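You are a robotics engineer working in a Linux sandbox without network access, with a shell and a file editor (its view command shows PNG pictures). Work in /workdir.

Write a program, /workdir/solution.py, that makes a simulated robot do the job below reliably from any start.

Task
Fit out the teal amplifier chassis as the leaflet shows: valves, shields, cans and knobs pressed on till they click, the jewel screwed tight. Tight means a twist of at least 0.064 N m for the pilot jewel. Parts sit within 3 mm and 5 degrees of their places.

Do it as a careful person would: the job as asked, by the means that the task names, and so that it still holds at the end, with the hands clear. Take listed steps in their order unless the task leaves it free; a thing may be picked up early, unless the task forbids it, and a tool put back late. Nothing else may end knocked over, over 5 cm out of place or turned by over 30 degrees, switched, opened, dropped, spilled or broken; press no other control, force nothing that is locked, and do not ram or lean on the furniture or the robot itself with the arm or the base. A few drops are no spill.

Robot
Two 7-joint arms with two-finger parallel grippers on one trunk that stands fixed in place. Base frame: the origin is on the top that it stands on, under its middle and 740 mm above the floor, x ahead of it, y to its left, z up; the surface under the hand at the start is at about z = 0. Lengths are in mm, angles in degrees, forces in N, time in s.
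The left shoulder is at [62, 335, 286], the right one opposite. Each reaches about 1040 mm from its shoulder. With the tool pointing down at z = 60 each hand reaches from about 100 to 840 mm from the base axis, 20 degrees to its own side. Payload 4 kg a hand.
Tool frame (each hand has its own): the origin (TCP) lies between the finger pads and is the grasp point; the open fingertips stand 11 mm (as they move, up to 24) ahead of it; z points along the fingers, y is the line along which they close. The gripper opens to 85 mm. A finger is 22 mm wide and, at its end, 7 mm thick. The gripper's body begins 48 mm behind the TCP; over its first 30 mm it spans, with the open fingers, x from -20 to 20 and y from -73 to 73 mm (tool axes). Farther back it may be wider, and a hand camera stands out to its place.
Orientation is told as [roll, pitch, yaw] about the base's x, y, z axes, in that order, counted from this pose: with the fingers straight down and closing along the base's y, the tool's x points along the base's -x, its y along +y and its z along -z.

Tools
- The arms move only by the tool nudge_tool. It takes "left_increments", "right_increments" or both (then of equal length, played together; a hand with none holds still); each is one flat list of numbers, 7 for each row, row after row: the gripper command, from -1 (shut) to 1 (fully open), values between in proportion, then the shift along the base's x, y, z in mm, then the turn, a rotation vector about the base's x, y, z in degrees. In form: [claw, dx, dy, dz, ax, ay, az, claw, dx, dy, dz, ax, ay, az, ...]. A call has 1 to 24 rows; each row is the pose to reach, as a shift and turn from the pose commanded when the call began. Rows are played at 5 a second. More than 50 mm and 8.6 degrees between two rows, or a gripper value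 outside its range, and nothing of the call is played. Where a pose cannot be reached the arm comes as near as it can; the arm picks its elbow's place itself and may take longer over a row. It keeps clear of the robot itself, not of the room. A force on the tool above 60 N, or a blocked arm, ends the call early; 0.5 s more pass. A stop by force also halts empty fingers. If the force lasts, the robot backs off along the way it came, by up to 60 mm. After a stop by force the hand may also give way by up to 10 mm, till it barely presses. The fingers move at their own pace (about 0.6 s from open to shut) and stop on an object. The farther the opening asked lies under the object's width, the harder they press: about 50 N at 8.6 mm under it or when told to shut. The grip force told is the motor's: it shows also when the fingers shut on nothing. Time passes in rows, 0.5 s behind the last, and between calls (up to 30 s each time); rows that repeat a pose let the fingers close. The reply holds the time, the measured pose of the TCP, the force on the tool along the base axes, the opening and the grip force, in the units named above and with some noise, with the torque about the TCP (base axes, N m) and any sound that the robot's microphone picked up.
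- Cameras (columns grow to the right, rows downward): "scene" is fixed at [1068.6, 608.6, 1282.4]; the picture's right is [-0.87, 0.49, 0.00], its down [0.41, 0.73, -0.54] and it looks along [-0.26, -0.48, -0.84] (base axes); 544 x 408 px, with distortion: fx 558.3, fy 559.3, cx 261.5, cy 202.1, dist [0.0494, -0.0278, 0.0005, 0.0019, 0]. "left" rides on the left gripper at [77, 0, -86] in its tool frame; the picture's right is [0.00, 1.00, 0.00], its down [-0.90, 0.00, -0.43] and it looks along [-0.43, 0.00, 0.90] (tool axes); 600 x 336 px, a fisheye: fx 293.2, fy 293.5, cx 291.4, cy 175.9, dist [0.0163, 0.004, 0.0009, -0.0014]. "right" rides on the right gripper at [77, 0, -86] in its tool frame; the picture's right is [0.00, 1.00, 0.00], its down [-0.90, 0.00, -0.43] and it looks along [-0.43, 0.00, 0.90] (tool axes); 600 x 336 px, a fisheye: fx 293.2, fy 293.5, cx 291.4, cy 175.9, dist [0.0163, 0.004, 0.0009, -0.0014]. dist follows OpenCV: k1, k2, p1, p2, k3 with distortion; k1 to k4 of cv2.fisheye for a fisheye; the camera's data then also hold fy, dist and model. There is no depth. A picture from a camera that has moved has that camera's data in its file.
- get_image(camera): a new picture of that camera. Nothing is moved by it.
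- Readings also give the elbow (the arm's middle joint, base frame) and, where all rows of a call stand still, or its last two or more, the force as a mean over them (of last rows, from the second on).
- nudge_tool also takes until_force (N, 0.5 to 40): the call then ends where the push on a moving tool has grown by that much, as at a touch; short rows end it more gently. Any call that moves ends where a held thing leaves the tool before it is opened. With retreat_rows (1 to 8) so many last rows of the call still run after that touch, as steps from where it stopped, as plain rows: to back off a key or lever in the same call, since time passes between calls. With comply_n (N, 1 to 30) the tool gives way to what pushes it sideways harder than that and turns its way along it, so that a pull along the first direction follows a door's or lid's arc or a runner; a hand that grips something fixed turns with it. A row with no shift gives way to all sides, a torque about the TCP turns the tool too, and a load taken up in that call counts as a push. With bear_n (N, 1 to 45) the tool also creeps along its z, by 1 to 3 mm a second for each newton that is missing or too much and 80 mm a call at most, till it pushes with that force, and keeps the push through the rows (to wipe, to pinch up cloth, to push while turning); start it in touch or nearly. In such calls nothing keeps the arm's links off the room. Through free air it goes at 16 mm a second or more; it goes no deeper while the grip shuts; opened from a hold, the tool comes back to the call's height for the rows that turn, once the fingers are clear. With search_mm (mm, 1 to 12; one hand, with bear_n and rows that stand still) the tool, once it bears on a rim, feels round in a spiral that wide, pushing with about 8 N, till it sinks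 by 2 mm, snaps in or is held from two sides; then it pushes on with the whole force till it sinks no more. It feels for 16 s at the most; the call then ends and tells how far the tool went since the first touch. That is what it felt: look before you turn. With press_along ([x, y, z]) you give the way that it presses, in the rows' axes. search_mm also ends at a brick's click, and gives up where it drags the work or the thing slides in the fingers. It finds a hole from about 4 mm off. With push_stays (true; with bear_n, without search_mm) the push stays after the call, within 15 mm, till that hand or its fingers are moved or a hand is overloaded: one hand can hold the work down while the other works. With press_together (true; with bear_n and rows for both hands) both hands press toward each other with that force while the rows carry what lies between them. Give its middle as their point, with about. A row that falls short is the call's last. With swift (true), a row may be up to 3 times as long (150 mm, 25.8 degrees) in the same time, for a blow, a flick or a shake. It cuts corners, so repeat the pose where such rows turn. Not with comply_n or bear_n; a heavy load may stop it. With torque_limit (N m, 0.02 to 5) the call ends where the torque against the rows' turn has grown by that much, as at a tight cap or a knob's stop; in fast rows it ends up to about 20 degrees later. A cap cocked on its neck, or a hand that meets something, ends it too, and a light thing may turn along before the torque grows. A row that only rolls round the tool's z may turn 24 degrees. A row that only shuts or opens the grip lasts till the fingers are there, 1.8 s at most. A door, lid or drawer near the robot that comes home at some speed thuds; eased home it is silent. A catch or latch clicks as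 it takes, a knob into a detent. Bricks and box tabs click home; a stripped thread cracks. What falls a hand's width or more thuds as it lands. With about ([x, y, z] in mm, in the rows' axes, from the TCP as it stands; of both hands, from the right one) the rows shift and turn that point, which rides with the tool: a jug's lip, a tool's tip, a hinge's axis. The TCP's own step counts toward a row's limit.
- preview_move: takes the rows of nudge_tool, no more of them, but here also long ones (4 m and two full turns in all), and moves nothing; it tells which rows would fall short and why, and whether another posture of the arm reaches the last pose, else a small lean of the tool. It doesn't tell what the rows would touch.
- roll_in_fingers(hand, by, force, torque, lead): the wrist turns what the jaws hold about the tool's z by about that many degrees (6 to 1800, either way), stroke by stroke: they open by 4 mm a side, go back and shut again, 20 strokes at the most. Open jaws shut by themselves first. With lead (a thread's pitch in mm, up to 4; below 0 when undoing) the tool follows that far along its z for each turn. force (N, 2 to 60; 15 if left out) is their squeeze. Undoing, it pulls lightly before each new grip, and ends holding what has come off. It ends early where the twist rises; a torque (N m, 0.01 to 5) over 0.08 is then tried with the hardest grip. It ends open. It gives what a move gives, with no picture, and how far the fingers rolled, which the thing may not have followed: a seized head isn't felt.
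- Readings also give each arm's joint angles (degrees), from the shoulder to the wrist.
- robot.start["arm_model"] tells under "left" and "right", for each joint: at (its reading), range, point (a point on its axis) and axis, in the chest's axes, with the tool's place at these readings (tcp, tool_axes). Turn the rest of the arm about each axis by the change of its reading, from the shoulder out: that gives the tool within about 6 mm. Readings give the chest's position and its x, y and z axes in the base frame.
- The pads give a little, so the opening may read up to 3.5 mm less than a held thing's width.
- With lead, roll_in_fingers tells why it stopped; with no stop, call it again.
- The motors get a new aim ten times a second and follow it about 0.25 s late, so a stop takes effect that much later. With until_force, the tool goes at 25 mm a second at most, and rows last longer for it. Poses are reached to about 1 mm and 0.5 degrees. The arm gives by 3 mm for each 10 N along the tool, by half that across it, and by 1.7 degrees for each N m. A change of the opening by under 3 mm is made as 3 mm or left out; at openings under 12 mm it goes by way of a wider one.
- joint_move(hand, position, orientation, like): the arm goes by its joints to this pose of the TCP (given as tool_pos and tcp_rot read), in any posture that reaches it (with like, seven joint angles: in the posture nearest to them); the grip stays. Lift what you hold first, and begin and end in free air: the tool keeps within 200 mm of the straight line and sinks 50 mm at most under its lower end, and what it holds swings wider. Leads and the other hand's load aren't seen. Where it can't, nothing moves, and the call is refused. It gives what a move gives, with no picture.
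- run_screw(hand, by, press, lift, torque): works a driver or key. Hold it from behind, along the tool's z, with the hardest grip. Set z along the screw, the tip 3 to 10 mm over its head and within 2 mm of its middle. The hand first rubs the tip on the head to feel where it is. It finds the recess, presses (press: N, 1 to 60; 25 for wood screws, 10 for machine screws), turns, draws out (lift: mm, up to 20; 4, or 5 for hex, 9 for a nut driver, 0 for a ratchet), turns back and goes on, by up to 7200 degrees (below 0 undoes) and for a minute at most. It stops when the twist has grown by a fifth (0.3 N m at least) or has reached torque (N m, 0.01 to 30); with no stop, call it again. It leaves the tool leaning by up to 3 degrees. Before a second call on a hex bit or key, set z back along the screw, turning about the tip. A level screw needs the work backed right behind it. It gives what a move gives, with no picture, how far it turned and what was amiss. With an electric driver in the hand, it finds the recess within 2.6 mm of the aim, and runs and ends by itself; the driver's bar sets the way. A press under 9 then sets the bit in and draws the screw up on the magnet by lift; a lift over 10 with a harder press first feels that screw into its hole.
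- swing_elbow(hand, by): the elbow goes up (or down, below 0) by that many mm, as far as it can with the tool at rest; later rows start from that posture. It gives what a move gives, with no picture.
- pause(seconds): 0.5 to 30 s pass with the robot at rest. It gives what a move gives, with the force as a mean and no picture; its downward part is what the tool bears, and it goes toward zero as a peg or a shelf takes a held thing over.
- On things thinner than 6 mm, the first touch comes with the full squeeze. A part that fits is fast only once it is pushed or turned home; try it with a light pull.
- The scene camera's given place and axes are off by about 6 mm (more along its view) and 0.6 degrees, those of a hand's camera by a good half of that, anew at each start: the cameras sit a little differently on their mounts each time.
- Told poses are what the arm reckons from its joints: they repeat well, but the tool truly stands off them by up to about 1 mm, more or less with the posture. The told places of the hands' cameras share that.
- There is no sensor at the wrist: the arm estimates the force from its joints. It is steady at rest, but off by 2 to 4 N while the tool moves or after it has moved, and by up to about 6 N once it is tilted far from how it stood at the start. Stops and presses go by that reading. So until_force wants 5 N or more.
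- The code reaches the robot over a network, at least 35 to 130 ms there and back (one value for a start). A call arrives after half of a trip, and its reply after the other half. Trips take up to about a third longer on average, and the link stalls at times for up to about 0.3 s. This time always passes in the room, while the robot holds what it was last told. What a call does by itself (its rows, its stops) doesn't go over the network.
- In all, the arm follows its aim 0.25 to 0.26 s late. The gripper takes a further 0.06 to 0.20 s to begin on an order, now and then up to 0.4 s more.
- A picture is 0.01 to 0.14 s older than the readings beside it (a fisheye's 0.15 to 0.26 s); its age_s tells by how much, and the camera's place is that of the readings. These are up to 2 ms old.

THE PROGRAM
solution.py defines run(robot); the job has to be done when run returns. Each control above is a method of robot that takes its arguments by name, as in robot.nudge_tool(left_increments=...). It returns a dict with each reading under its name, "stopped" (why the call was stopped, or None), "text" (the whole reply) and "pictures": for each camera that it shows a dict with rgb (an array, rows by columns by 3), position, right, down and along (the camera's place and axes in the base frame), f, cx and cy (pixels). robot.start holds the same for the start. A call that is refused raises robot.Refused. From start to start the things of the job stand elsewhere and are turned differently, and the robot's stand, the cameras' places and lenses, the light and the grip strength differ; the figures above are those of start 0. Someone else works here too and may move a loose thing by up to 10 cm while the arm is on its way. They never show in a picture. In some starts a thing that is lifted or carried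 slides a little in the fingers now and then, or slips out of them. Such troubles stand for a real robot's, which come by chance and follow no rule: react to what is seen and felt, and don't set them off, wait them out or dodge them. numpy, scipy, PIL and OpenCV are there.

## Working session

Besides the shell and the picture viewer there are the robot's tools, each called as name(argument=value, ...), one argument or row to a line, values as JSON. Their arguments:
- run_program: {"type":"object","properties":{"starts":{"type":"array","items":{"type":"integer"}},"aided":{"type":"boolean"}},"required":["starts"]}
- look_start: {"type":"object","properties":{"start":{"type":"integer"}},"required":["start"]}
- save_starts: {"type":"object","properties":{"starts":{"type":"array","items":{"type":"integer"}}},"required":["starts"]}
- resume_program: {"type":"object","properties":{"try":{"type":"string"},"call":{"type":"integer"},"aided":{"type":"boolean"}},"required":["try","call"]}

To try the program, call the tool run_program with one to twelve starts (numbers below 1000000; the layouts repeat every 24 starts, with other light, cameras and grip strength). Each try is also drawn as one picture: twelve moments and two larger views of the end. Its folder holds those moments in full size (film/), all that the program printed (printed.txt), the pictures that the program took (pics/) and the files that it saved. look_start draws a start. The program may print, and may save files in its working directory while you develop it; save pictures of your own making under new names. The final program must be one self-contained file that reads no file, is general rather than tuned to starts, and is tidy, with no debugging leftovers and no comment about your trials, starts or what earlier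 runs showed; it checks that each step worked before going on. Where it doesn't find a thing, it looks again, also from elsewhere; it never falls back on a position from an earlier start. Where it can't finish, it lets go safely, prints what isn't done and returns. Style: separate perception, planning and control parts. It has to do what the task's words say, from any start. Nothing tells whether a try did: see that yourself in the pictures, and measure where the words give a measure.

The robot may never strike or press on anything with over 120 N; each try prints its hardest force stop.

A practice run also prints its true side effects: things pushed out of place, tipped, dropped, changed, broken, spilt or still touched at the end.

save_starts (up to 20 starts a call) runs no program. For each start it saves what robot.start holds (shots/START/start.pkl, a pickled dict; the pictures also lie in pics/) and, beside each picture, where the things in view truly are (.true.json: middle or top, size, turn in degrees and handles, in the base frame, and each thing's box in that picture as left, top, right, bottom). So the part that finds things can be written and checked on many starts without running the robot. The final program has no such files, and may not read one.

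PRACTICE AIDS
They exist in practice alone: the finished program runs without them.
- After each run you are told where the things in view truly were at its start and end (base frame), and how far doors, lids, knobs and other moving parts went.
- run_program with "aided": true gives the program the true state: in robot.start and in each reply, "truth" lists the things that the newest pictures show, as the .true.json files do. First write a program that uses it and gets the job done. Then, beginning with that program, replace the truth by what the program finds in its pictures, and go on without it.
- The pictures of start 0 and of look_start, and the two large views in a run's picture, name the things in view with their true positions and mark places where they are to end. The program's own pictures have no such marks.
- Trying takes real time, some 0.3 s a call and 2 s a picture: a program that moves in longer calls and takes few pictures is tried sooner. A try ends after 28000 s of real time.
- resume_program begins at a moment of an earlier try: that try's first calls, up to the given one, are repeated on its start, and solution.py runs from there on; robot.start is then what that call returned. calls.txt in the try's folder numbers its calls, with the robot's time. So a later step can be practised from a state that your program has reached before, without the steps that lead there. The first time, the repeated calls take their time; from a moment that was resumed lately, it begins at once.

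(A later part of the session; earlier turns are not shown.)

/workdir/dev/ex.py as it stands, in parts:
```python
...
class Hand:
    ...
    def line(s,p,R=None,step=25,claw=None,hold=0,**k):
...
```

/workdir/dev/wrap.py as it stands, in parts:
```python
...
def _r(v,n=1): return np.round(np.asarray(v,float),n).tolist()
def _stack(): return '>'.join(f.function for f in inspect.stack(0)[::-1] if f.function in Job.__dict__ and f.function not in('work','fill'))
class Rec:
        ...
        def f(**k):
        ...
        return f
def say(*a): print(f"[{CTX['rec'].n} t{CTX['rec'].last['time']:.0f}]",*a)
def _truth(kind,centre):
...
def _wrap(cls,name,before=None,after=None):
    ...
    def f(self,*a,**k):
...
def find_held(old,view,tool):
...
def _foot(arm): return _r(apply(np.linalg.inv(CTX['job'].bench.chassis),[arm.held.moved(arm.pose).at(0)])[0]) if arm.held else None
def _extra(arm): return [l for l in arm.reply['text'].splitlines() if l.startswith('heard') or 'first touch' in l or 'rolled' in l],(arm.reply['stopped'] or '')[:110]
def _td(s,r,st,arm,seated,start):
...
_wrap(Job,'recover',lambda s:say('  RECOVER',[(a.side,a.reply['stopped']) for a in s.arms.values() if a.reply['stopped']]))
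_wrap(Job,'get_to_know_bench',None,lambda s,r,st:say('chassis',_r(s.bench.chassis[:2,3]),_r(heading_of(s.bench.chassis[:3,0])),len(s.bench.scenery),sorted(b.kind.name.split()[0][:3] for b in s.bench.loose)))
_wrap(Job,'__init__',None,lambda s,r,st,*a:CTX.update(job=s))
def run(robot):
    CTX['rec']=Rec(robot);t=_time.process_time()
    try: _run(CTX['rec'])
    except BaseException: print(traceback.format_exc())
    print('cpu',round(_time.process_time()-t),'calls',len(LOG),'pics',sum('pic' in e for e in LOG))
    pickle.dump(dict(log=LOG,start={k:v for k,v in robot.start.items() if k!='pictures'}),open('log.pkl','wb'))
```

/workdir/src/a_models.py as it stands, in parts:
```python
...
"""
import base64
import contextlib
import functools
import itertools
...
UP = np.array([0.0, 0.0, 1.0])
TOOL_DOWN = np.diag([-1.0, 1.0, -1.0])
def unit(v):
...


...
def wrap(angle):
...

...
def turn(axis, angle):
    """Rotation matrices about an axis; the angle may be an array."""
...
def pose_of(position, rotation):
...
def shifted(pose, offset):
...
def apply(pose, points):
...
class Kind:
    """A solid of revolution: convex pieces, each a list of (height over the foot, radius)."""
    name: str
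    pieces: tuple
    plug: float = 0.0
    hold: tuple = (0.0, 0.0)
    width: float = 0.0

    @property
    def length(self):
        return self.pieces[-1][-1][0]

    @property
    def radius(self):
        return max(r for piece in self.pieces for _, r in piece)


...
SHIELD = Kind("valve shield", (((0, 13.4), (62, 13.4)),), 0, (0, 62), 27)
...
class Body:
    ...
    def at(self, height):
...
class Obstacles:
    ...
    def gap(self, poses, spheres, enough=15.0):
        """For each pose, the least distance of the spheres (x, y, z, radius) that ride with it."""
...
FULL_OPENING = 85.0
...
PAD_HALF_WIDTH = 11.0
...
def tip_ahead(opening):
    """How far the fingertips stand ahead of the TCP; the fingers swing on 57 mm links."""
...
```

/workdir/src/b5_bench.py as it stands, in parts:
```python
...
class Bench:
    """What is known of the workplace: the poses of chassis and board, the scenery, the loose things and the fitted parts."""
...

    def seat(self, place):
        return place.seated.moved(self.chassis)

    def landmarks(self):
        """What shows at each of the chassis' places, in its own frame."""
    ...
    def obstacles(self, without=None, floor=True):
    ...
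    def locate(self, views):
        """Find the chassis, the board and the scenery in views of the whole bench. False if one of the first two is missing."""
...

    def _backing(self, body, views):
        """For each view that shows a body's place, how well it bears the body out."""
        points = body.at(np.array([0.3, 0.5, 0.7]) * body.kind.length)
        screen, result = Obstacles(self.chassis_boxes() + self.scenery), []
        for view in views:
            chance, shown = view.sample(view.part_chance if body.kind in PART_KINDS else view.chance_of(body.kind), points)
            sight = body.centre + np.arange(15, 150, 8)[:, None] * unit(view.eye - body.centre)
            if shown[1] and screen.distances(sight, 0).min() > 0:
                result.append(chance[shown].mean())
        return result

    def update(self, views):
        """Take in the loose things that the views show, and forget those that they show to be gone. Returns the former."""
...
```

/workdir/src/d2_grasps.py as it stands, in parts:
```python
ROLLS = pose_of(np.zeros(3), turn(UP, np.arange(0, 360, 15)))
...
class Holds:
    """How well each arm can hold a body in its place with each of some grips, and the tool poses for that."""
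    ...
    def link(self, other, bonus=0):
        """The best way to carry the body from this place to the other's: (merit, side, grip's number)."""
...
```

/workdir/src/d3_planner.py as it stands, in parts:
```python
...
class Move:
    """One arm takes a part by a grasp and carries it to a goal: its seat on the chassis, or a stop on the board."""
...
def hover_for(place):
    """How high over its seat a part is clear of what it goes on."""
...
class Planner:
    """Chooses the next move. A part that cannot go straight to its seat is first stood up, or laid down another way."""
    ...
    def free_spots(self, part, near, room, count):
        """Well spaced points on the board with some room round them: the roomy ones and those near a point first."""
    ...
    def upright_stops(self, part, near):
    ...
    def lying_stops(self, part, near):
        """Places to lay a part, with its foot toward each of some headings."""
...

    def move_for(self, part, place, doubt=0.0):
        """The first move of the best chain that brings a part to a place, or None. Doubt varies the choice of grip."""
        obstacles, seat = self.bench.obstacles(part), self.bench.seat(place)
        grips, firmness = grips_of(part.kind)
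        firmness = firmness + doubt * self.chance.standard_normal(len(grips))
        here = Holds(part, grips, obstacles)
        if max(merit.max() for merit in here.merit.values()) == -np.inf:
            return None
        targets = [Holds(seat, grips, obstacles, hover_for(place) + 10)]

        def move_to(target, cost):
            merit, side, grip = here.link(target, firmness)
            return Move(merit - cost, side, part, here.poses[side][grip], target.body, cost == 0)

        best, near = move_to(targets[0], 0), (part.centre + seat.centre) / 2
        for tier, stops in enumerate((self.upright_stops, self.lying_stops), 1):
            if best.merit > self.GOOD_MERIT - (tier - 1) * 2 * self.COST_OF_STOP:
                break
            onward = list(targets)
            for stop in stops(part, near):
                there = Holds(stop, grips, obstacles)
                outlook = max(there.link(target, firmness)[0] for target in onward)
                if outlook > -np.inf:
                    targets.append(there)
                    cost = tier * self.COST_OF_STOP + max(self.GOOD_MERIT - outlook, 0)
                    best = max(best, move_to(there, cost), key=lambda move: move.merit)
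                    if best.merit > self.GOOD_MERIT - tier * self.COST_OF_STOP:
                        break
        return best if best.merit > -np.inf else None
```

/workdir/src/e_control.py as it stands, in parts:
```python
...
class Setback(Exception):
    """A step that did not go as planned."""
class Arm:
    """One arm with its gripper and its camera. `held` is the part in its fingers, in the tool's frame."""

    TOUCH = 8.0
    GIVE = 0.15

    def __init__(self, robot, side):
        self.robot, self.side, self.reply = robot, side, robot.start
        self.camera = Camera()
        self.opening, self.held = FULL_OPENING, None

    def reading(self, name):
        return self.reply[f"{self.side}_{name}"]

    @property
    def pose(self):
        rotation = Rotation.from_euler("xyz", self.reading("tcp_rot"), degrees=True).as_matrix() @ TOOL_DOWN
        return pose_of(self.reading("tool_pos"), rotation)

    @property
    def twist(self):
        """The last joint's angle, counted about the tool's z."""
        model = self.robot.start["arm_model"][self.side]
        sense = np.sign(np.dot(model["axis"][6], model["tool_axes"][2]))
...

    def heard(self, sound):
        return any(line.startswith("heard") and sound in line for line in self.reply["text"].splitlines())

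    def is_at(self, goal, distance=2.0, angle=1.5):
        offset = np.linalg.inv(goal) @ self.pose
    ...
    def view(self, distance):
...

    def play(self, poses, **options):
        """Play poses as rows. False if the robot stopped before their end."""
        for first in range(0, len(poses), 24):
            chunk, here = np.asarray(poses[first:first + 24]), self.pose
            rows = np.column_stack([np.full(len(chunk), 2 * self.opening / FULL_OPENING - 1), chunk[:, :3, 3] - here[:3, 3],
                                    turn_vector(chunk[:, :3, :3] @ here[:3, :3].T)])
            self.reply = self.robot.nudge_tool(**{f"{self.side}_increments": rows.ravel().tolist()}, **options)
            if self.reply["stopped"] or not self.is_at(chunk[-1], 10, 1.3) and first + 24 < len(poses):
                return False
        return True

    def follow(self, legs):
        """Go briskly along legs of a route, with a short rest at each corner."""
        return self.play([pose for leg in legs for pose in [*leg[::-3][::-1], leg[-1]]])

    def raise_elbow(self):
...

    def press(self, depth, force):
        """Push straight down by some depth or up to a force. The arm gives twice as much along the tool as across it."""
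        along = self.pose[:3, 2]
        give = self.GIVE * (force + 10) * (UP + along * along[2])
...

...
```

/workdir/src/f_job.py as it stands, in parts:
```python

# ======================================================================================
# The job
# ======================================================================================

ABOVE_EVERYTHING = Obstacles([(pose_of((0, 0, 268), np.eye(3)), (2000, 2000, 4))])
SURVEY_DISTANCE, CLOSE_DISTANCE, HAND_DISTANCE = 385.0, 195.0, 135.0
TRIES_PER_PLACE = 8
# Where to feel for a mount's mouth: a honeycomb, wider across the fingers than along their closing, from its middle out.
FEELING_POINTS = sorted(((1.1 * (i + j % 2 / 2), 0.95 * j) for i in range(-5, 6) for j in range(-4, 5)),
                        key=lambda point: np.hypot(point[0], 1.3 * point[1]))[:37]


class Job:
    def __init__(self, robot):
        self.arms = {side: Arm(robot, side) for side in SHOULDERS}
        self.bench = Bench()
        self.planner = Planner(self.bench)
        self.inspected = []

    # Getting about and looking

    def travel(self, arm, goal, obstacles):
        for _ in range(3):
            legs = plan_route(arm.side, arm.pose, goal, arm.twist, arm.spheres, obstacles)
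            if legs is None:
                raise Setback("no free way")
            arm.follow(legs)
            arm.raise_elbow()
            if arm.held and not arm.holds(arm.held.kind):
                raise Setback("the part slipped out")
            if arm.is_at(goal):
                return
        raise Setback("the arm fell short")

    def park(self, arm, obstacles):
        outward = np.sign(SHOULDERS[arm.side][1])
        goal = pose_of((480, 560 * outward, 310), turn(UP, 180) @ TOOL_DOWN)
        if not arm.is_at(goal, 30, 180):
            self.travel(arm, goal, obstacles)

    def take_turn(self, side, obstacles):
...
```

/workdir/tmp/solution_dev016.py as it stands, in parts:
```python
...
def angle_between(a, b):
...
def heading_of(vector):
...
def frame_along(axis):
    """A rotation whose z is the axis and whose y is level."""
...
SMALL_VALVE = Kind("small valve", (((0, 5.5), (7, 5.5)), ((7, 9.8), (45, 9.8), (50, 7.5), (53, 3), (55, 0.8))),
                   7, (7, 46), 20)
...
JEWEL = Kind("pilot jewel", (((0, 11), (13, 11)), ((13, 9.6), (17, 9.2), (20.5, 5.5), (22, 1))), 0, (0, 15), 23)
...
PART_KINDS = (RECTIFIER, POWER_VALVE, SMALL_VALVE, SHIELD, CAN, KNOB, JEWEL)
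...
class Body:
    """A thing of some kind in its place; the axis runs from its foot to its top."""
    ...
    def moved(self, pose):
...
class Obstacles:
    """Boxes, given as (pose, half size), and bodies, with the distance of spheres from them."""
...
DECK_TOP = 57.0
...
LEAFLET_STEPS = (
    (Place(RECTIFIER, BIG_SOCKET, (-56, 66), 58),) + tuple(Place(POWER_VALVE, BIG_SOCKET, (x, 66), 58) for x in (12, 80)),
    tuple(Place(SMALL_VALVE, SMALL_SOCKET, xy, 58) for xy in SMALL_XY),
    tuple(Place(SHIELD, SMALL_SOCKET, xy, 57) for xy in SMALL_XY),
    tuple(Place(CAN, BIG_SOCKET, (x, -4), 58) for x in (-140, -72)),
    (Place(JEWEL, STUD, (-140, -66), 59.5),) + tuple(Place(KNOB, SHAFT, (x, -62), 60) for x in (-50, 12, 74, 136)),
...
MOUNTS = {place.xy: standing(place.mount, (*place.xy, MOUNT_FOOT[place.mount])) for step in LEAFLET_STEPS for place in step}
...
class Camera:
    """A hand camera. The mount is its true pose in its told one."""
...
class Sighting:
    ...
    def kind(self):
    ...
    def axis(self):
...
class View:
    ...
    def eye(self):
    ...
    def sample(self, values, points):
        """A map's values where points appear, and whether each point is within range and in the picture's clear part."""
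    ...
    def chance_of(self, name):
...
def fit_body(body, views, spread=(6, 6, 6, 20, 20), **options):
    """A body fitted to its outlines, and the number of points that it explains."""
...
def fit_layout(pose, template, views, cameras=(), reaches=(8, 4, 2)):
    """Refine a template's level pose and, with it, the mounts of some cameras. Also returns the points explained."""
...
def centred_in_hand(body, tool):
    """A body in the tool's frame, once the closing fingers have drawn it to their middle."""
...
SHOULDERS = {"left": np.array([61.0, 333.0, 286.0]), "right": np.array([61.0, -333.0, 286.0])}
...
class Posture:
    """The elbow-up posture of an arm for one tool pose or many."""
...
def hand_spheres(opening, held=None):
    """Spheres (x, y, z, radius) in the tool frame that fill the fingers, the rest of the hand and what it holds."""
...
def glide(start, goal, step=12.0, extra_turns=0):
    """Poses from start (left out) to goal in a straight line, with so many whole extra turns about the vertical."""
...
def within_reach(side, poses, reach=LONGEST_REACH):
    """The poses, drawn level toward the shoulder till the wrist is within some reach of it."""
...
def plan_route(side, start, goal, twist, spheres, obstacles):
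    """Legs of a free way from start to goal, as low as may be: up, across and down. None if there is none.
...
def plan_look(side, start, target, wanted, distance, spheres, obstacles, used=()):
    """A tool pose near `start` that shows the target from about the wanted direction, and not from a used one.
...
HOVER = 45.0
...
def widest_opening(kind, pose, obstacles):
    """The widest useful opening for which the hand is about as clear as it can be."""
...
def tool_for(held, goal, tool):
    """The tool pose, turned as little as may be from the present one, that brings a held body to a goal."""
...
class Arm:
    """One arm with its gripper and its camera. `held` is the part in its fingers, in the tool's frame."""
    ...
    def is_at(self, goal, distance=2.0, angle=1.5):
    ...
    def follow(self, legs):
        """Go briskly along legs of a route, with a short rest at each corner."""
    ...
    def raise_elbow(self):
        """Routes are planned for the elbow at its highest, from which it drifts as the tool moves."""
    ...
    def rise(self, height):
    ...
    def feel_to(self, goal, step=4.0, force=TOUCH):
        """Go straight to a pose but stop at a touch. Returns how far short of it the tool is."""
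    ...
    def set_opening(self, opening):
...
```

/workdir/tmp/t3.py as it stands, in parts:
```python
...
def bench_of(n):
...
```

```bash
cd /workdir
python3 - <<'EOF'
import re
p='/workdir/src/e_control.py';s=open(p).read()
s=s.replace('''    """One arm with its gripper and its camera. `held` is the part in its fingers, in the tool's frame."""

    TOUCH = 8.0
    GIVE = 0.15

    def __init__(self, robot, side):
        self.robot, self.side, self.reply = robot, side, robot.start
        self.camera = Camera()
        self.opening, self.held = FULL_OPENING, None
''','''    """One arm with its gripper and its camera.

    `held` is the part in its fingers, in the tool's frame. `aim` is the commanded pose while the tool
    presses on something; otherwise moves are reckoned from the measured pose.
    """

    TOUCH = 8.0
    GIVE = 0.3

    def __init__(self, robot, side):
        self.robot, self.side, self.reply = robot, side, robot.start
        self.camera = Camera()
        self.opening, self.held, self.aim = FULL_OPENING, None, None
        self.unloaded, self.sounds = np.zeros(3), ""
''')
s=s.replace('''    def heard(self, sound):
        return any(line.startswith("heard") and sound in line for line in self.reply["text"].splitlines())

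''','')
s=s.replace('''            chunk, here = np.asarray(poses[first:first + 24]), self.pose
''','''            chunk, here = np.asarray(poses[first:first + 24]), self.pose if self.aim is None else self.aim
''')
s=s.replace('''**options)
            if self.reply["stopped"] or''','''**options)
            self.sounds += "".join(line for line in self.reply["text"].splitlines() if line.startswith("heard"))
            self.aim = None
            if self.reply["stopped"] or''')
s=s.replace('''        """Go briskly along legs of a route, with a short rest at each corner."""
        return self.play([pose for leg in legs for pose in [*leg[::-3][::-1], leg[-1]]])
''','''        """Go along the legs of a route, with a short rest at each corner: briskly, but slower when coming down low."""
        poses = []
        for leg in legs:
            sinking = (np.diff(leg[:, 2, 3], prepend=leg[0, 2, 3]) < -5) & (leg[:, 2, 3] < 210)
            poses += [*leg[sinking | (np.arange(len(leg))[::-1] % 3 == 0)], leg[-1]]
        return self.play(poses)
''')
s=s[:s.index('    def press(')]+'''    def push(self, force, floor):
        """Push down, giving way to the sides, till something snaps in, the force is reached or the TCP is down at a height."""
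        if self.aim is None:
            self.unloaded = np.array(self.reading("force"))
        for _ in range(30):
            load = self.reading("force") - self.unloaded
            if "snap" in self.sounds or load[2] > force - 2 or self.pose[2, 3] < floor:
                break
            sideways = unit(load * (1 - UP)) * max(np.hypot(*load[:2]) - 2.5, 0)
            step = self.GIVE * (0.8 * sideways - np.clip(force - load[2], 5, 13) * UP)
            aim = shifted(self.pose if self.aim is None else self.aim, step)
            if not self.play([shifted(aim, -step / 2), aim, aim]):
                break
            self.aim = aim

    def roll(self, angle, torque):
        """Screw what stands between the fingers. Returns the angle turned and whether the twist has risen to the torque."""
        self.reply = self.robot.roll_in_fingers(hand=self.side, by=float(angle), force=15, torque=torque, lead=1)
        self.opening, why = self.reading("width"), self.reply["stopped"]
        if why and "torque asked" not in why:
            raise Setback(f"the screwing stopped: {why}")
        return self.reply["fingers rolled"], bool(why)
'''
open(p,'w').write(s)

p='/workdir/src/d2_grasps.py';s=open(p).read()
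s+='''

def plan_press(part, obstacles):
    """The arm and the tool pose whose fingertips rest on a standing part's top, or None."""
    leans = np.arange(-40, 41, 8)
    rotations = turn([0, 1, 0], leans) @ TOOL_DOWN
    edges = np.column_stack([-np.sign(leans) * PAD_HALF_WIDTH, 0 * leans, np.full(len(leans), tip_ahead(press_opening(part.kind)))])
    holds = Holds(part, pose_of(UP * part.kind.length / 2 - np.einsum("nij,nj->ni", rotations, edges), rotations), obstacles)
    merit, side, grip = holds.link(holds)
    return (side, holds.poses[side][grip]) if merit > -np.inf else None


def press_opening(kind):
    return 0.6 * kind.width


def plan_strokes(part, obstacles):
    """How to screw a standing part: the arm, the tool pose at the start of each stroke and the stroke's angle, or None.

    A leaning tool rolls about another axis than the part's, so its strokes are short.
    """
    spheres, options = hand_spheres(part.kind.width + 12), []
    for lean, stroke in itertools.product(range(-21, 22, 3), (90, 60, 40, 24, 12)):
        if stroke * lean ** 2 < 5400:
            rotation = turn([0, 1, 0], lean) @ TOOL_DOWN
            grip = pose_of(part.at(2.5 + abs(lean) / 6) - part.centre - rotation[:, 2] * tip_ahead(part.kind.width), rotation)
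            poses = part.frame @ ROLLS[:, None] @ grip @ pose_of(np.zeros(3), turn(UP, np.linspace(-stroke / 2, stroke / 2, 7)))
            gaps = obstacles.gap(poses, spheres[spheres[:, 3] > 4], 8).min(axis=1)
            for side in SHOULDERS:
                ease = np.minimum(Posture(side, poses).ease, Posture(side, shifted(poses, UP * 20)).ease).min(axis=1)
                merits = np.where((gaps > 2) & (ease > 0), gaps + np.minimum(ease, 10) / 3 + stroke / 15 - abs(lean), -np.inf)
                options.append((merits.max(), side, poses[merits.argmax(), 0], stroke))
    best = max(options, key=lambda option: option[0])
    return best[1:] if best[0] > -np.inf else None


class MouthSearch:
    """The dabs of a part on its mount, each a level offset from the aim and a height, and where to dab next.

    The first dab goes a little aside, to feel how high the rim is.
    """

    OFFSETS = np.array(list(itertools.product(np.arange(-5, 5.1, 0.25), repeat=2)))

    def __init__(self, place, sideways):
        self.drop = 0.45 * (place.rim - 3)
        self.aside = unit(sideways[:2]) * (1.8 if place.kind is SHIELD else 3.0)
        self.dabs = []

    @property
    def rim(self):
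        return max((height for _, height in self.dabs[-4:]), default=-np.inf)

    def is_deep(self, height):
        return height < self.rim - self.drop

    def next_offset(self):
        if not self.dabs:
            return self.aside
        chance = (1 + np.sum(self.OFFSETS ** 2, axis=1) / 2) ** -2.5
        for offset, height in self.dabs:
            near = np.exp(-np.sum((self.OFFSETS - offset) ** 2, axis=1) / 0.8 ** 2)
            chance *= 1 + 1000 * near if self.is_deep(height) else 1 - 0.92 * near
        return self.OFFSETS[np.argmax(chance)]
'''
open(p,'w').write(s)

p='/workdir/src/d3_planner.py';s=open(p).read()
s=s[:s.index('        targets = [Holds(seat')]+'''
        def chain(start, target, outlook, cost):
            """A chain is as good as its worst move, less a cost for each stop."""
            merit, side, grip = start.link(target, firmness)
            return Move(min(merit, outlook) + merit / 50 - cost, side, part, start.poses[side][grip], target.body, cost == 0)

        targets = [(Holds(seat, grips, obstacles, hover_for(place) + 10), np.inf, 0)]
        best, near = chain(here, *targets[0]), (part.centre + seat.centre) / 2
        best.merit -= 0 if part.rests_flat else 2 * self.COST_OF_STOP
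        for tier, stops in enumerate((self.upright_stops, self.lying_stops), 1):
            if best.merit > self.GOOD_MERIT - (tier - 1) * 2 * self.COST_OF_STOP:
                break
            onward = list(targets)
            for stop in stops(part, near):
                there = Holds(stop, grips, obstacles)
                outlook = max(chain(there, *target).merit for target in onward)
                if outlook > -np.inf:
                    targets.append((there, outlook, self.COST_OF_STOP + (tier - 1)))
                    best = max(best, chain(here, *targets[-1]), key=lambda move: move.merit)
                    if best.merit > self.GOOD_MERIT - tier * self.COST_OF_STOP + 1:
                        break
        return best if best.merit > -np.inf else None
'''
open(p,'w').write(s)

p='/workdir/src/a_models.py';s=open(p).read()
s=s.replace('''    @property
    def frame(self):''','''    @property
    def rests_flat(self):
        return abs(wrap(4 * self.tilt)) < 6

    @property
    def frame(self):''')
s=s.replace("import base64\n","import base64\nimport collections\n")
open(p,'w').write(s)

p='/workdir/src/b5_bench.py';s=open(p).read()
s=s.replace('''    def _backing(self''','''    def refit_chassis(self, view):
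        """Refine the chassis' pose by a close view. False if the view shows that the chassis stands elsewhere."""
        pose, explained = fit_layout(self.chassis, self.landmarks(), [view], reaches=(8, 3, 1.5))
        bare, shown = view.sample(view.chance_of("background"), apply(pose, [body.centre for body in self.landmarks()]))
        if shown.sum() > 1 and bare[shown].mean() > 0.6:
            return False
        if explained > 50:
            self.chassis = pose
        return True

    def _backing(self''')
open(p,'w').write(s)
EOF
cat tmp/t3.py
```

```text
import sys;sys.path.insert(0,'/workdir/dev')
from label import *
np.set_printoptions(suppress=True,precision=1,linewidth=180)
S=pickle.load(open('/workdir/tmp/scenes.pkl','rb'));L=pickle.load(open('/workdir/tmp/leaflet.pkl','rb'));MS=pickle.load(open('/workdir/tmp/matshift.pkl','rb'))
runs={num(r):r for r in glob.glob('/workdir/runs/01[0-2]_*')}
def bench_of(n):
    b=Bench();b.chassis=pickle.load(open(runs[n]+'/cal.pkl','rb'))['chassis'];mat=np.add((640,10),MS[n]);b.board=level_pose(*mat,0)
    b.scenery=[(level_pose(*L[n][:3])@pose_of(np.zeros(3),turn([0,1,0],-27))@pose_of(UP*148.5,np.eye(3)),LEAFLET_HALF),(pose_of([285+MS[n][0],-415+MS[n][1],60],np.eye(3)),(125,105,90))]
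    b.loose=[Body(BYNAME[k],np.array(p,float),a) for k,p,a,_ in S[n]]+[q for q in fixed_bodies(b.chassis,mat) if q.kind is LEAD_PLUG]
    return b
if __name__=='__main__':
  print([len(grips_of(k)[0]) for k in PART_KINDS])
  for n in map(int,sys.argv[1:]):
    b=bench_of(n);P=Planner(b);t=time.time();out=[]
    for step in LEAFLET_STEPS:
        for place in step:
            s=place.kind.name.split()[0][:3]+':'
            for it in range(5):
                ms=[m for m in (P.move_for(p,place) for p in b.loose if p.kind is place.kind) if m]
                if not ms:
                    s+='FAIL'+str([(p.centre.round().tolist(),int(p.tilt)) for p in b.loose if p.kind is place.kind]);b.loose.remove([p for p in b.loose if p.kind is place.kind][0]);break
                m=max(ms,key=lambda m:m.merit);b.loose.remove(m.part)
                g=np.linalg.inv(m.part.frame)@m.grasp
                s+=f"{m.side[0]}{int(angle_between(m.grasp[:3,2],-UP)+.5)}/{int(angle_between(g[:3,2],-UP)+.5)}({m.merit:.0f}){'' if m.final else 'U' if m.goal.tilt<1 else 'L'}"
                if m.final: break
                b.loose.append(m.goal)
            b.fitted.append(place);out.append(s)
    print(n,int(time.time()-t),' '.join(out),flush=True)
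```

```bash
cd /workdir; python3 - <<'EOF'
p='/workdir/src/f_job.py';s=open(p).read()
head='''

# ======================================================================================
# The job
# ======================================================================================

ABOVE_EVERYTHING = Obstacles([(pose_of((0, 0, 268), np.eye(3)), (2000, 2000, 4))])
SURVEY_DISTANCE, CLOSE_DISTANCE, HAND_DISTANCE = 385.0, 195.0, 140.0
DAB_FORCE, GRIP_PUSH, TIP_PUSH = 16.0, 44.0, 53.0
JEWEL_TORQUE = 0.18
MOST_DABS, MOST_SETBACKS, MOST_MOVES = 32, 9, 25


class Job:
    def __init__(self, robot):
        self.arms = {side: Arm(robot, side) for side in SHOULDERS}
        self.bench = Bench()
        self.planner = Planner(self.bench)
        self.inspected, self.surveys, self.counted, self.lost_chassis = [], 0, 0, False
        self.setbacks, self.moves = collections.Counter(), collections.Counter()

    # Getting about and looking

    def travel(self, arm, goal, obstacles):
        for _ in range(3):
            legs = plan_route(arm.side, arm.pose, goal, arm.twist, arm.spheres, obstacles)
            if legs is None:
                raise Setback("there is no free way")
            arm.follow(legs)
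            if "force" in (arm.reply["stopped"] or ""):
                self.lost_chassis = True
                raise Setback("the arm touched something on its way")
            arm.raise_elbow()
            if arm.held and not arm.holds(arm.held.kind):
                raise Setback("the part slipped out")
            if arm.is_at(goal):
                return
        raise Setback("the arm fell short")

    def park(self, arm, obstacles):
        outward = np.sign(SHOULDERS[arm.side][1])
        goal = pose_of((480, 560 * outward, 310), turn(UP, 180) @ TOOL_DOWN)
        if not arm.is_at(goal, 30, 180):
            self.travel(arm, goal, obstacles)

    def take_turn(self, side, obstacles):
        """The arm of one side, with the other out of its way."""
        for other in self.arms.values():
            if other.side != side:
                self.park(other, obstacles)
        return self.arms[side]

    def look(self, arm, wishes, distance, obstacles, spread=False):
        """Views for wishes of (target, direction to see it from, tool pose to stay near or None)."""
        views, used = [], []
        for target, direction, like in wishes:
            like = arm.pose if like is None else like
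            plan = plan_look(arm.side, like, target, direction, distance, arm.spheres, obstacles, used if spread else ())
            if plan:
                with contextlib.suppress(Setback):
                    self.travel(arm, plan[0], obstacles)
                    views.append(arm.view(plan[2]))
                    used.append(plan[1])
        return views

    def survey(self):
        """Look over the whole bench from above, each arm taking its own side, and each time from other places."""
        obstacles = ABOVE_EVERYTHING if self.bench.chassis is None else self.bench.obstacles()
        views, straying = [], min(self.surveys, 3) / 3
        for side in SHOULDERS:
            arm, outward = self.take_turn(side, obstacles), np.sign(SHOULDERS[side][1])
            if not arm.held:
                arm.set_opening(FULL_OPENING)
            across = np.array([60, 240, 420]) * outward
            targets = [np.array([x, y, 0]) for row, x in enumerate((770, 600, 440, 300)) for y in across[::(-1) ** (row + 1)]]
            strays = straying * self.planner.chance.uniform(-1, 1, (len(targets), 3)) * (1 - UP)
            like = pose_of(np.zeros(3), turn(UP, 180) @ TOOL_DOWN)
            wishes = [(target + 50 * stray, unit(UP + 0.4 * stray[[1, 0, 2]]), like) for target, stray in zip(targets, strays)]
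            views += self.look(arm, wishes, SURVEY_DISTANCE - 70 * straying, obstacles)
        self.surveys += 1
        if not self.bench.locate(views):
            raise Setback("the chassis is not in sight")
        self.bench.check_fitted(views)
        self.bench.update(views)
        self.inspected, self.counted, self.lost_chassis = [], self.bench.part_count, False
        return views

    def circle_chassis(self, side):
        """Close views of the chassis from all round."""
        obstacles = self.bench.obstacles()
        wishes = [(apply(self.bench.chassis, [(x, 10, DECK_TOP)])[0], turn(UP, 2 * yaw) @ unit([0.5, 0, 1]),
                   pose_of(np.zeros(3), turn(UP, yaw) @ TOOL_DOWN))
                  for x, yaw in zip((-80, 60, -30, 90, -80, 30), range(55, 306, 50))]
        return self.look(self.take_turn(side, obstacles), wishes, CLOSE_DISTANCE, obstacles)

    def get_to_know_bench(self):
        """Survey the bench, learn from the chassis how the cameras sit on the hands, and read the survey anew with that."""
        views = self.survey()
        close_views = self.circle_chassis("right") + self.circle_chassis("left")
        cameras = [arm.camera for arm in self.arms.values()]
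        chassis = fit_layout(self.bench.chassis, self.bench.landmarks(), close_views, cameras, (12, 6, 3, 1.5))[0]
        self.bench.locate(views)
        self.bench.chassis, self.bench.loose = chassis, []
        self.bench.update(views + close_views)
        self.counted = self.bench.part_count

    def inspect(self, side, part):
        """Look closely at a part from three sides, two of them toward its ends."""
        obstacles = self.bench.obstacles()
        arm = self.take_turn(side, obstacles)
        level = frame_along(part.axis)[:, 1]
        lengthwise = np.cross(level, UP)
        slant = 1.1 if part.kind is SHIELD and part.tilt > 45 else 0.55
        directions = [unit(UP + slant * lengthwise), unit(UP + 0.3 * level), unit(UP - slant * lengthwise)]
        views = self.look(arm, [(part.centre, direction, None) for direction in directions], CLOSE_DISTANCE, obstacles, True)
        self.inspected += [body for body in self.bench.update(views) if np.linalg.norm(body.centre - part.centre) < 50]
        if part in self.bench.loose:
            self.bench.loose.remove(part)

    # Handling parts

    def check_held(self, arm, distance=HAND_DISTANCE):
        """Look at how the part sits in the fingers."""
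        view = arm.view(distance)
        if not arm.holds(arm.held.kind):
            raise Setback("the part slipped out")
        seen = find_held(arm.held, view, arm.pose)
        if seen and np.linalg.norm(seen.at(0) - arm.held.at(0)) > 3:
            arm.held = seen
        return view

    def pick(self, move):
        part, obstacles = move.part, self.bench.obstacles(move.part)
        arm = self.take_turn(move.side, self.bench.obstacles())
        self.travel(arm, shifted(move.grasp, UP * HOVER), self.bench.obstacles())
        arm.set_opening(widest_opening(part.kind, move.grasp, obstacles))
        seen, explained = fit_body(part, [arm.view(HAND_DISTANCE + HOVER)], (0.5, 0.5, 0.1, 0.3, 0.6))
        if explained < 12 or np.linalg.norm(seen.centre - part.centre) > 3.5:
            raise Setback("the part is not where it was")
        if arm.feel_to(move.grasp) > 3:
            raise Setback("something is in the fingers' way")
        arm.set_opening(0)
        if not arm.holds(part.kind):
            raise Setback("the fingers missed the part")
        arm.held = centred_in_hand(part, arm.pose)
        self.bench.loose.remove(part)
        arm.rise(HOVER)
        return arm

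    def hold_over(self, arm, goal, hover):
        """The tool pose that has the held part at a height over a goal, in the goal's attitude."""
        holds = Holds(goal, np.linalg.inv(arm.held.frame)[None], self.bench.obstacles(), hover, (arm.side,), -1.0)
        if holds.merit[arm.side][0] == -np.inf:
            raise Setback("the part cannot be set down there from this grip")
        return shifted(holds.poses[arm.side][0], UP * hover)

    def let_go(self, arm):
        """Open the fingers and lift them. Returns the part as it was held last."""
        part = arm.held.moved(arm.pose)
        arm.set_opening(widest_opening(part.kind, arm.pose, self.bench.obstacles()))
        arm.held = None
        arm.rise(HOVER)
        return part

    def set_down(self, arm, goal):
        self.travel(arm, self.hold_over(arm, goal, 25), self.bench.obstacles())
        self.check_held(arm)
        target = tool_for(arm.held, goal, arm.pose)
        arm.follow([glide(arm.pose, shifted(target, UP * 10))])
        arm.feel_to(shifted(target, UP * -6), 1.5)
        self.bench.loose.append(Body(goal.kind, self.let_go(arm).centre, goal.axis, 1.0))

    def line_up(self, arm, place):
        """Bring the held part over its place, looking from high above and from close by. Returns the seated tool pose."""
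        low = self.hold_over(arm, self.bench.seat(place), hover_for(place))
        self.travel(arm, within_reach(arm.side, shifted(low, UP * (100 - hover_for(place))), 715), self.bench.obstacles())
        for distance in (HAND_DISTANCE + 30, HAND_DISTANCE):
            if distance == HAND_DISTANCE:
                self.travel(arm, self.hold_over(arm, self.bench.seat(place), hover_for(place)), self.bench.obstacles())
            if not self.bench.refit_chassis(self.check_held(arm, distance)):
                self.lost_chassis = True
                raise Setback("the chassis is not where it was")
        return tool_for(arm.held, self.bench.seat(place), arm.pose)

    def find_mouth(self, arm, place, seated):
        """Dab the part on its mount round the aim till it sinks in."""
        search, seat, arm.sounds = MouthSearch(place, seated[:3, 1]), self.bench.seat(place), ""
        for _ in range(MOST_DABS):
            clear = max(search.rim + 2.5, place.rim + 4)
            above = shifted(seated, (*search.next_offset(), clear))
            if search.dabs:
                arm.play([shifted(arm.pose, UP * (above[2, 3] - arm.pose[2, 3]))] * 2 + [above] * 2)
            elif arm.feel_to(above) > 5:
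                break
            for force in (DAB_FORCE, DAB_FORCE + 10):
                arm.push(force, seated[2, 3] - 5)
                foot = arm.held.moved(arm.pose).at(0) - seat.at(0)
                if foot[2] > search.rim - 0.9 or search.is_deep(foot[2]):
                    break
            search.dabs.append((foot[:2], foot[2]))
            if "snap" in arm.sounds or search.is_deep(foot[2]):
                return
            if not arm.holds(place.kind) or foot[2] < -4:
                break
        arm.rise(hover_for(place))
        raise Setback("the part did not find the mouth of its mount")

    def leave_on_mount(self, arm, place, height):
        """Let go of a part that stands in its mount's mouth, some height over its seat."""
        self.let_go(arm)
        part = self.bench.seat(place).moved(pose_of(UP * height, np.eye(3)))
        self.bench.loose.append(part)
        return part

    def press_on(self, arm, place, seated):
        """Press a part on till it clicks: by the grip, and with the fingertips where that is not firm enough."""
        arm.push(GRIP_PUSH, seated[2, 3] - 6)
        part = self.leave_on_mount(arm, place, 2)
        if "snap" not in arm.sounds:
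            plan = plan_press(part, self.bench.obstacles(part))
            if plan is None:
                raise Setback("the part's top is out of reach")
            arm = self.take_turn(plan[0], self.bench.obstacles())
            self.travel(arm, shifted(plan[1], UP * 20), self.bench.obstacles())
            arm.sounds = ""
            arm.set_opening(press_opening(part.kind))
            arm.feel_to(shifted(plan[1], UP * -12), 2)
            arm.push(TIP_PUSH, plan[1][2, 3] - 14)
            arm.rise(HOVER)
            if "snap" not in arm.sounds:
                raise Setback("the part did not click")
        self.bench.loose.remove(part)

    def screw_on(self, arm, place, seated):
        """Turn the jewel on, stroke by stroke, till it is found tight twice running."""
        part = self.leave_on_mount(arm, place, 1.5)
        plan = plan_strokes(part, self.bench.obstacles(part))
        if plan is None:
            raise Setback("there is no room to turn the jewel")
        side, start, stroke = plan
        arm = self.take_turn(side, self.bench.obstacles())
        self.travel(arm, shifted(start, UP * 20), self.bench.obstacles())
        arm.set_opening(part.kind.width + 10)
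        if arm.feel_to(start) > 3:
            raise Setback("something is in the fingers' way")
        turned, tight_strokes = 0, 0
        while tight_strokes < 2:
            if turned > 2500:
                raise Setback("the jewel does not come tight")
            arm.follow([glide(arm.pose, start)])
            angle, tight = arm.roll(stroke, JEWEL_TORQUE)
            turned, tight_strokes = turned + max(angle, 5), (tight_strokes + 1) * tight
        arm.rise(HOVER)
        self.bench.loose.remove(part)

    def free_hand(self, arm):
        """Put down what an arm still holds, and lift its fingers clear."""
        if arm.held and arm.holds(arm.held.kind):
            for stop in self.planner.stops_for(arm.held.moved(arm.pose)):
                with contextlib.suppress(Setback):
                    if arm.held:
                        self.set_down(arm, stop)
        else:
            if arm.held or arm.pose[2, 3] < 200:
                arm.set_opening(max(arm.reading("width") + 6, 30))
                arm.rise(HOVER)
            arm.held = None

    def recover(self):
        """After a setback: free the hands, and look over the bench if something may have come adrift."""
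        popped = any("pop" in arm.sounds for arm in self.arms.values())
        for arm in self.arms.values():
            arm.sounds = ""
            if not (self.lost_chassis and arm.held and arm.holds(arm.held.kind)):
                self.free_hand(arm)
        self.inspected = []
        if popped or self.lost_chassis or self.bench.part_count < self.counted:
            self.survey()

    # The leaflet's steps

    def next_place(self):
        """Of the first step that is not done, the place with the fewest setbacks; far ones come before near ones."""
        for step in LEAFLET_STEPS:
            if places := [place for place in step if place not in self.bench.fitted]:
                return min(places, key=lambda place: (self.setbacks[place] // 2, -round(self.bench.seat(place).centre[0] / 30)))
        return None

    def advance(self, place):
        """Do the next thing toward filling a place: look for a part, inspect it, or move it."""
        for arm in self.arms.values():
            if arm.held:
                self.free_hand(arm)
        if self.bench.part_count < self.counted:
            self.survey()
        parts = [part for part in self.bench.loose if part.kind is place.kind]
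        moves = [move for part in parts if (move := self.planner.move_for(part, place, 0.4 * self.setbacks[place]))]
        if not moves:
            self.survey()
            raise Setback("no part is at hand")
        move = max(moves, key=lambda move: move.merit + 3 * (move.part in self.inspected))
        if move.part not in self.inspected:
            return self.inspect(move.side, move.part)
        self.inspected = []
        arm = self.pick(move)
        if not move.final:
            return self.set_down(arm, move.goal)
        seated = self.line_up(arm, place)
        self.find_mouth(arm, place, seated)
        (self.screw_on if place.kind is JEWEL else self.press_on)(arm, place, seated)
        self.bench.fitted.append(place)

    def work(self):
        for _ in range(3):
            with contextlib.suppress(Setback):
                if self.bench.chassis is None:
                    self.get_to_know_bench()
        while self.bench.chassis is not None and (place := self.next_place()):
            self.moves[place] += 1
            if self.setbacks[place] >= MOST_SETBACKS or self.moves[place] > MOST_MOVES:
                break
            try:
                self.advance(place)
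                if not self.next_place():
                    self.bench.check_fitted(self.circle_chassis("left" if self.bench.chassis[1, 3] > 0 else "right"))
            except Setback as setback:
                print(f"{place.kind.name}: {setback}")
                self.setbacks[place] += 1
                with contextlib.suppress(Setback):
                    self.recover()

    def stand_back(self):
        for arm in self.arms.values():
            with contextlib.suppress(Setback):
                self.free_hand(arm)
                self.park(arm, ABOVE_EVERYTHING if self.bench.chassis is None else self.bench.obstacles())


def run(robot):
    job = Job(robot)
    job.work()
    job.stand_back()
    missing = [place.kind.name for step in LEAFLET_STEPS for place in step if place not in job.bench.fitted]
    print("Not fitted: " + ", ".join(missing) if missing else "All parts are fitted.")
'''
open(p,'w').write(head)

p='/workdir/src/b5_bench.py';s=open(p).read()
s=s.replace('''    def seat(self, place):''','''    @property
    def part_count(self):
        return len(self.fitted) + sum(body.kind in PART_KINDS for body in self.loose)

    def seat(self, place):''')
s=s.replace('''    def _backing(self''','''    def check_fitted(self, views):
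        """Strike out the fitted parts whose mounts the views show to be bare."""
        for place in list(self.fitted):
            mouth = MOUNTS[place.xy].moved(self.chassis).at(place.mount.length)
            chances = [chance for chance, shown in (view.sample(view.chance_of(place.mount), mouth) for view in views) if shown]
            if sum(chance > 0.7 for chance in chances) >= max(2, 0.3 * len(chances)):
                self.fitted.remove(place)

    def _backing(self''')
open(p,'w').write(s)

p='/workdir/src/d3_planner.py';s=open(p).read()
s=s.replace('''    def move_for(''','''    def stops_for(self, part):
        """Places to put a held part out of the way: upright, lying, or else as it hangs."""
        middle = self.bench.board[:3, 3] + (part.centre - self.bench.board[:3, 3]) * [0, 1, 0]
        lift = abs(part.axis[2]) * part.kind.length / 2 + np.hypot(*part.axis[:2]) * part.kind.radius
        hanging = [Body(part.kind, spot + UP * lift, part.axis) for spot in self.free_spots(part, middle, part.kind.length / 2 + 10, 5)]
        return self.upright_stops(part, middle) + self.lying_stops(part, middle) + hanging

    def move_for(''')
open(p,'w').write(s)

p='/workdir/dev/wrap.py';s=open(p).read()
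a=s.index('def _extra');b=s.index("_wrap(Job,'get_to_know_bench'")
s=s[:a]+'''def _push(s,r,st,f,floor):
    F=s.reading('force')-s.unloaded
    CTX.setdefault('td',[]).append(f"{_foot(s) or _r(s.pose[2,3])}@{F[2]:.0f}/{np.hypot(*F[:2]):.0f}{'S' if 'snap' in s.sounds else ''}".replace(' ',''))
def _flush(*a,**k):
    if CTX.get('td'): t=CTX.pop('td');say('  pushes',len(t),*(t if len(t)<9 else t[:3]+['..']+t[-4:]))
    if CTX.get('ro'): t=CTX.pop('ro');say('  rolls',len(t),sum(a for a,b in t),[(a,i) for i,(a,b) in enumerate(t) if b])
_wrap(Arm,'push',None,_push)
_wrap(Arm,'rise',_flush)
_wrap(Arm,'roll',None,lambda s,r,st,*a,**k:CTX.setdefault('ro',[]).append(r))
_wrap(Job,'recover',lambda s:say('  RECOVER',[(a.side,a.reply['stopped'],a.sounds) for a in s.arms.values() if a.reply['stopped'] or a.sounds]))
_wrap(Job,'survey',None,lambda s,r,st:say('  survey',s.counted,len(s.bench.fitted)))
_wrap(Bench,'refit_chassis',lambda s,v:s.chassis,lambda s,r,st,v:say('  refit',r,_r(apply(np.linalg.inv(st)@s.chassis,[(*CTX['place'].xy,0)])[0][:2]-CTX['place'].xy),_r(heading_of(s.chassis[:3,0]))))
_wrap(Job,'advance',lambda s,p:CTX.update(place=p))
'''+s[b:]
s=s.replace("if f.function in Job.__dict__ and f.function not in('work','fill')","if f.function in Job.__dict__ and f.function not in('work','advance')")
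s=s.replace("def say(*a): print(f\"[{CTX['rec'].n} t{CTX['rec'].last['time']:.0f}]\",*a)","""TRACE=open('trace.txt','w');_print=print;BRIEF=[]
def say(*a): _print(f"[{CTX['rec'].n} t{CTX['rec'].last['time']:.0f}]",*a,file=TRACE,flush=True)
def print(*a): say(*a);BRIEF.append(f"[{CTX['rec'].n}] "+' '.join(map(str,a)))""")
s=s.replace("    pickle.dump(dict(log","    _print('\\n'.join(BRIEF)[-900:])\n    pickle.dump(dict(log")
open(p,'w').write(s)
EOF
python3 build.py dev/wrap.py dev/aid.py && python3 -c "
import sys;sys.path.insert(0,'tmp');sys.argv=['x']
exec(open('tmp/t3.py').read().split('if __name__')[0])
for n in (0,2,3,16,19):
    b=bench_of(n);b.fitted=[p for st in LEAFLET_STEPS[:4] for p in st];pl=LEAFLET_STEPS[4][0];part=b.seat(pl).moved(pose_of(UP*1.5,np.eye(3)));t=time.time()
    r=plan_strokes(part,b.obstacles());print(n,r and (r[0],r[2],angle_between(r[1][:3,2],-UP).round(),r[1][:3,3],Posture(r[0],r[1]).ease),round(time.time()-t,1))
    o=[]
    for pl in [p for st in LEAFLET_STEPS for p in st][:16]:
        b.fitted=[p for st in LEAFLET_STEPS for p in st if p.xy!=pl.xy and not(pl.kind is SMALL_VALVE and p.kind is SHIELD)];r=plan_press(b.seat(pl),b.obstacles());o.append(r and int(angle_between(r[1][:3,2],-UP)+.5))
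    print(o)
"; tail -2 nets/n5.log
```

```text
0 ('left', 90, np.float64(0.0), array([458.4, -71.3,  87.5]), np.float64(32.844089564631204)) 0.1
[0, 0, 0, 0, 0, 16, 0, 0, 16, 0, 0, 0, 0, 0, 8, 16]
2 ('left', 12, np.float64(15.0), array([821.9, 143.8,  89.2]), np.float64(4.3973785599236335)) 0.1
[24, 16, 0, 8, 0, 0, 8, 0, 0, 32, 24, 24, 16, 0, 0, 0]
3 ('left', 90, np.float64(6.0), array([740.3,  60.5,  88.3]), np.float64(5.697123196176487)) 0.1
[16, 0, 0, 0, 0, 0, 0, 0, 0, 24, 16, 16, 8, 0, 0, 0]
16 ('left', 60, np.float64(9.0), array([792.2, 151.8,  88.7]), np.float64(4.289483629354511)) 0.1
[24, 16, 0, 8, 0, 0, 8, 0, 0, 24, 16, 24, 8, 0, 0, 0]
19 ('left', 24, np.float64(12.0), array([783.7,  81.4,  88.9]), np.float64(5.974889253920954)) 0.1
[16, 0, 0, 8, 0, 0, 8, 0, 0, 32, 16, 24, 8, 0, 0, 0]
11750 4183 ce 0.3813 off 4.07 axis 0.341
12000 4262 ce 0.3805 off 4.04 axis 0.343
```

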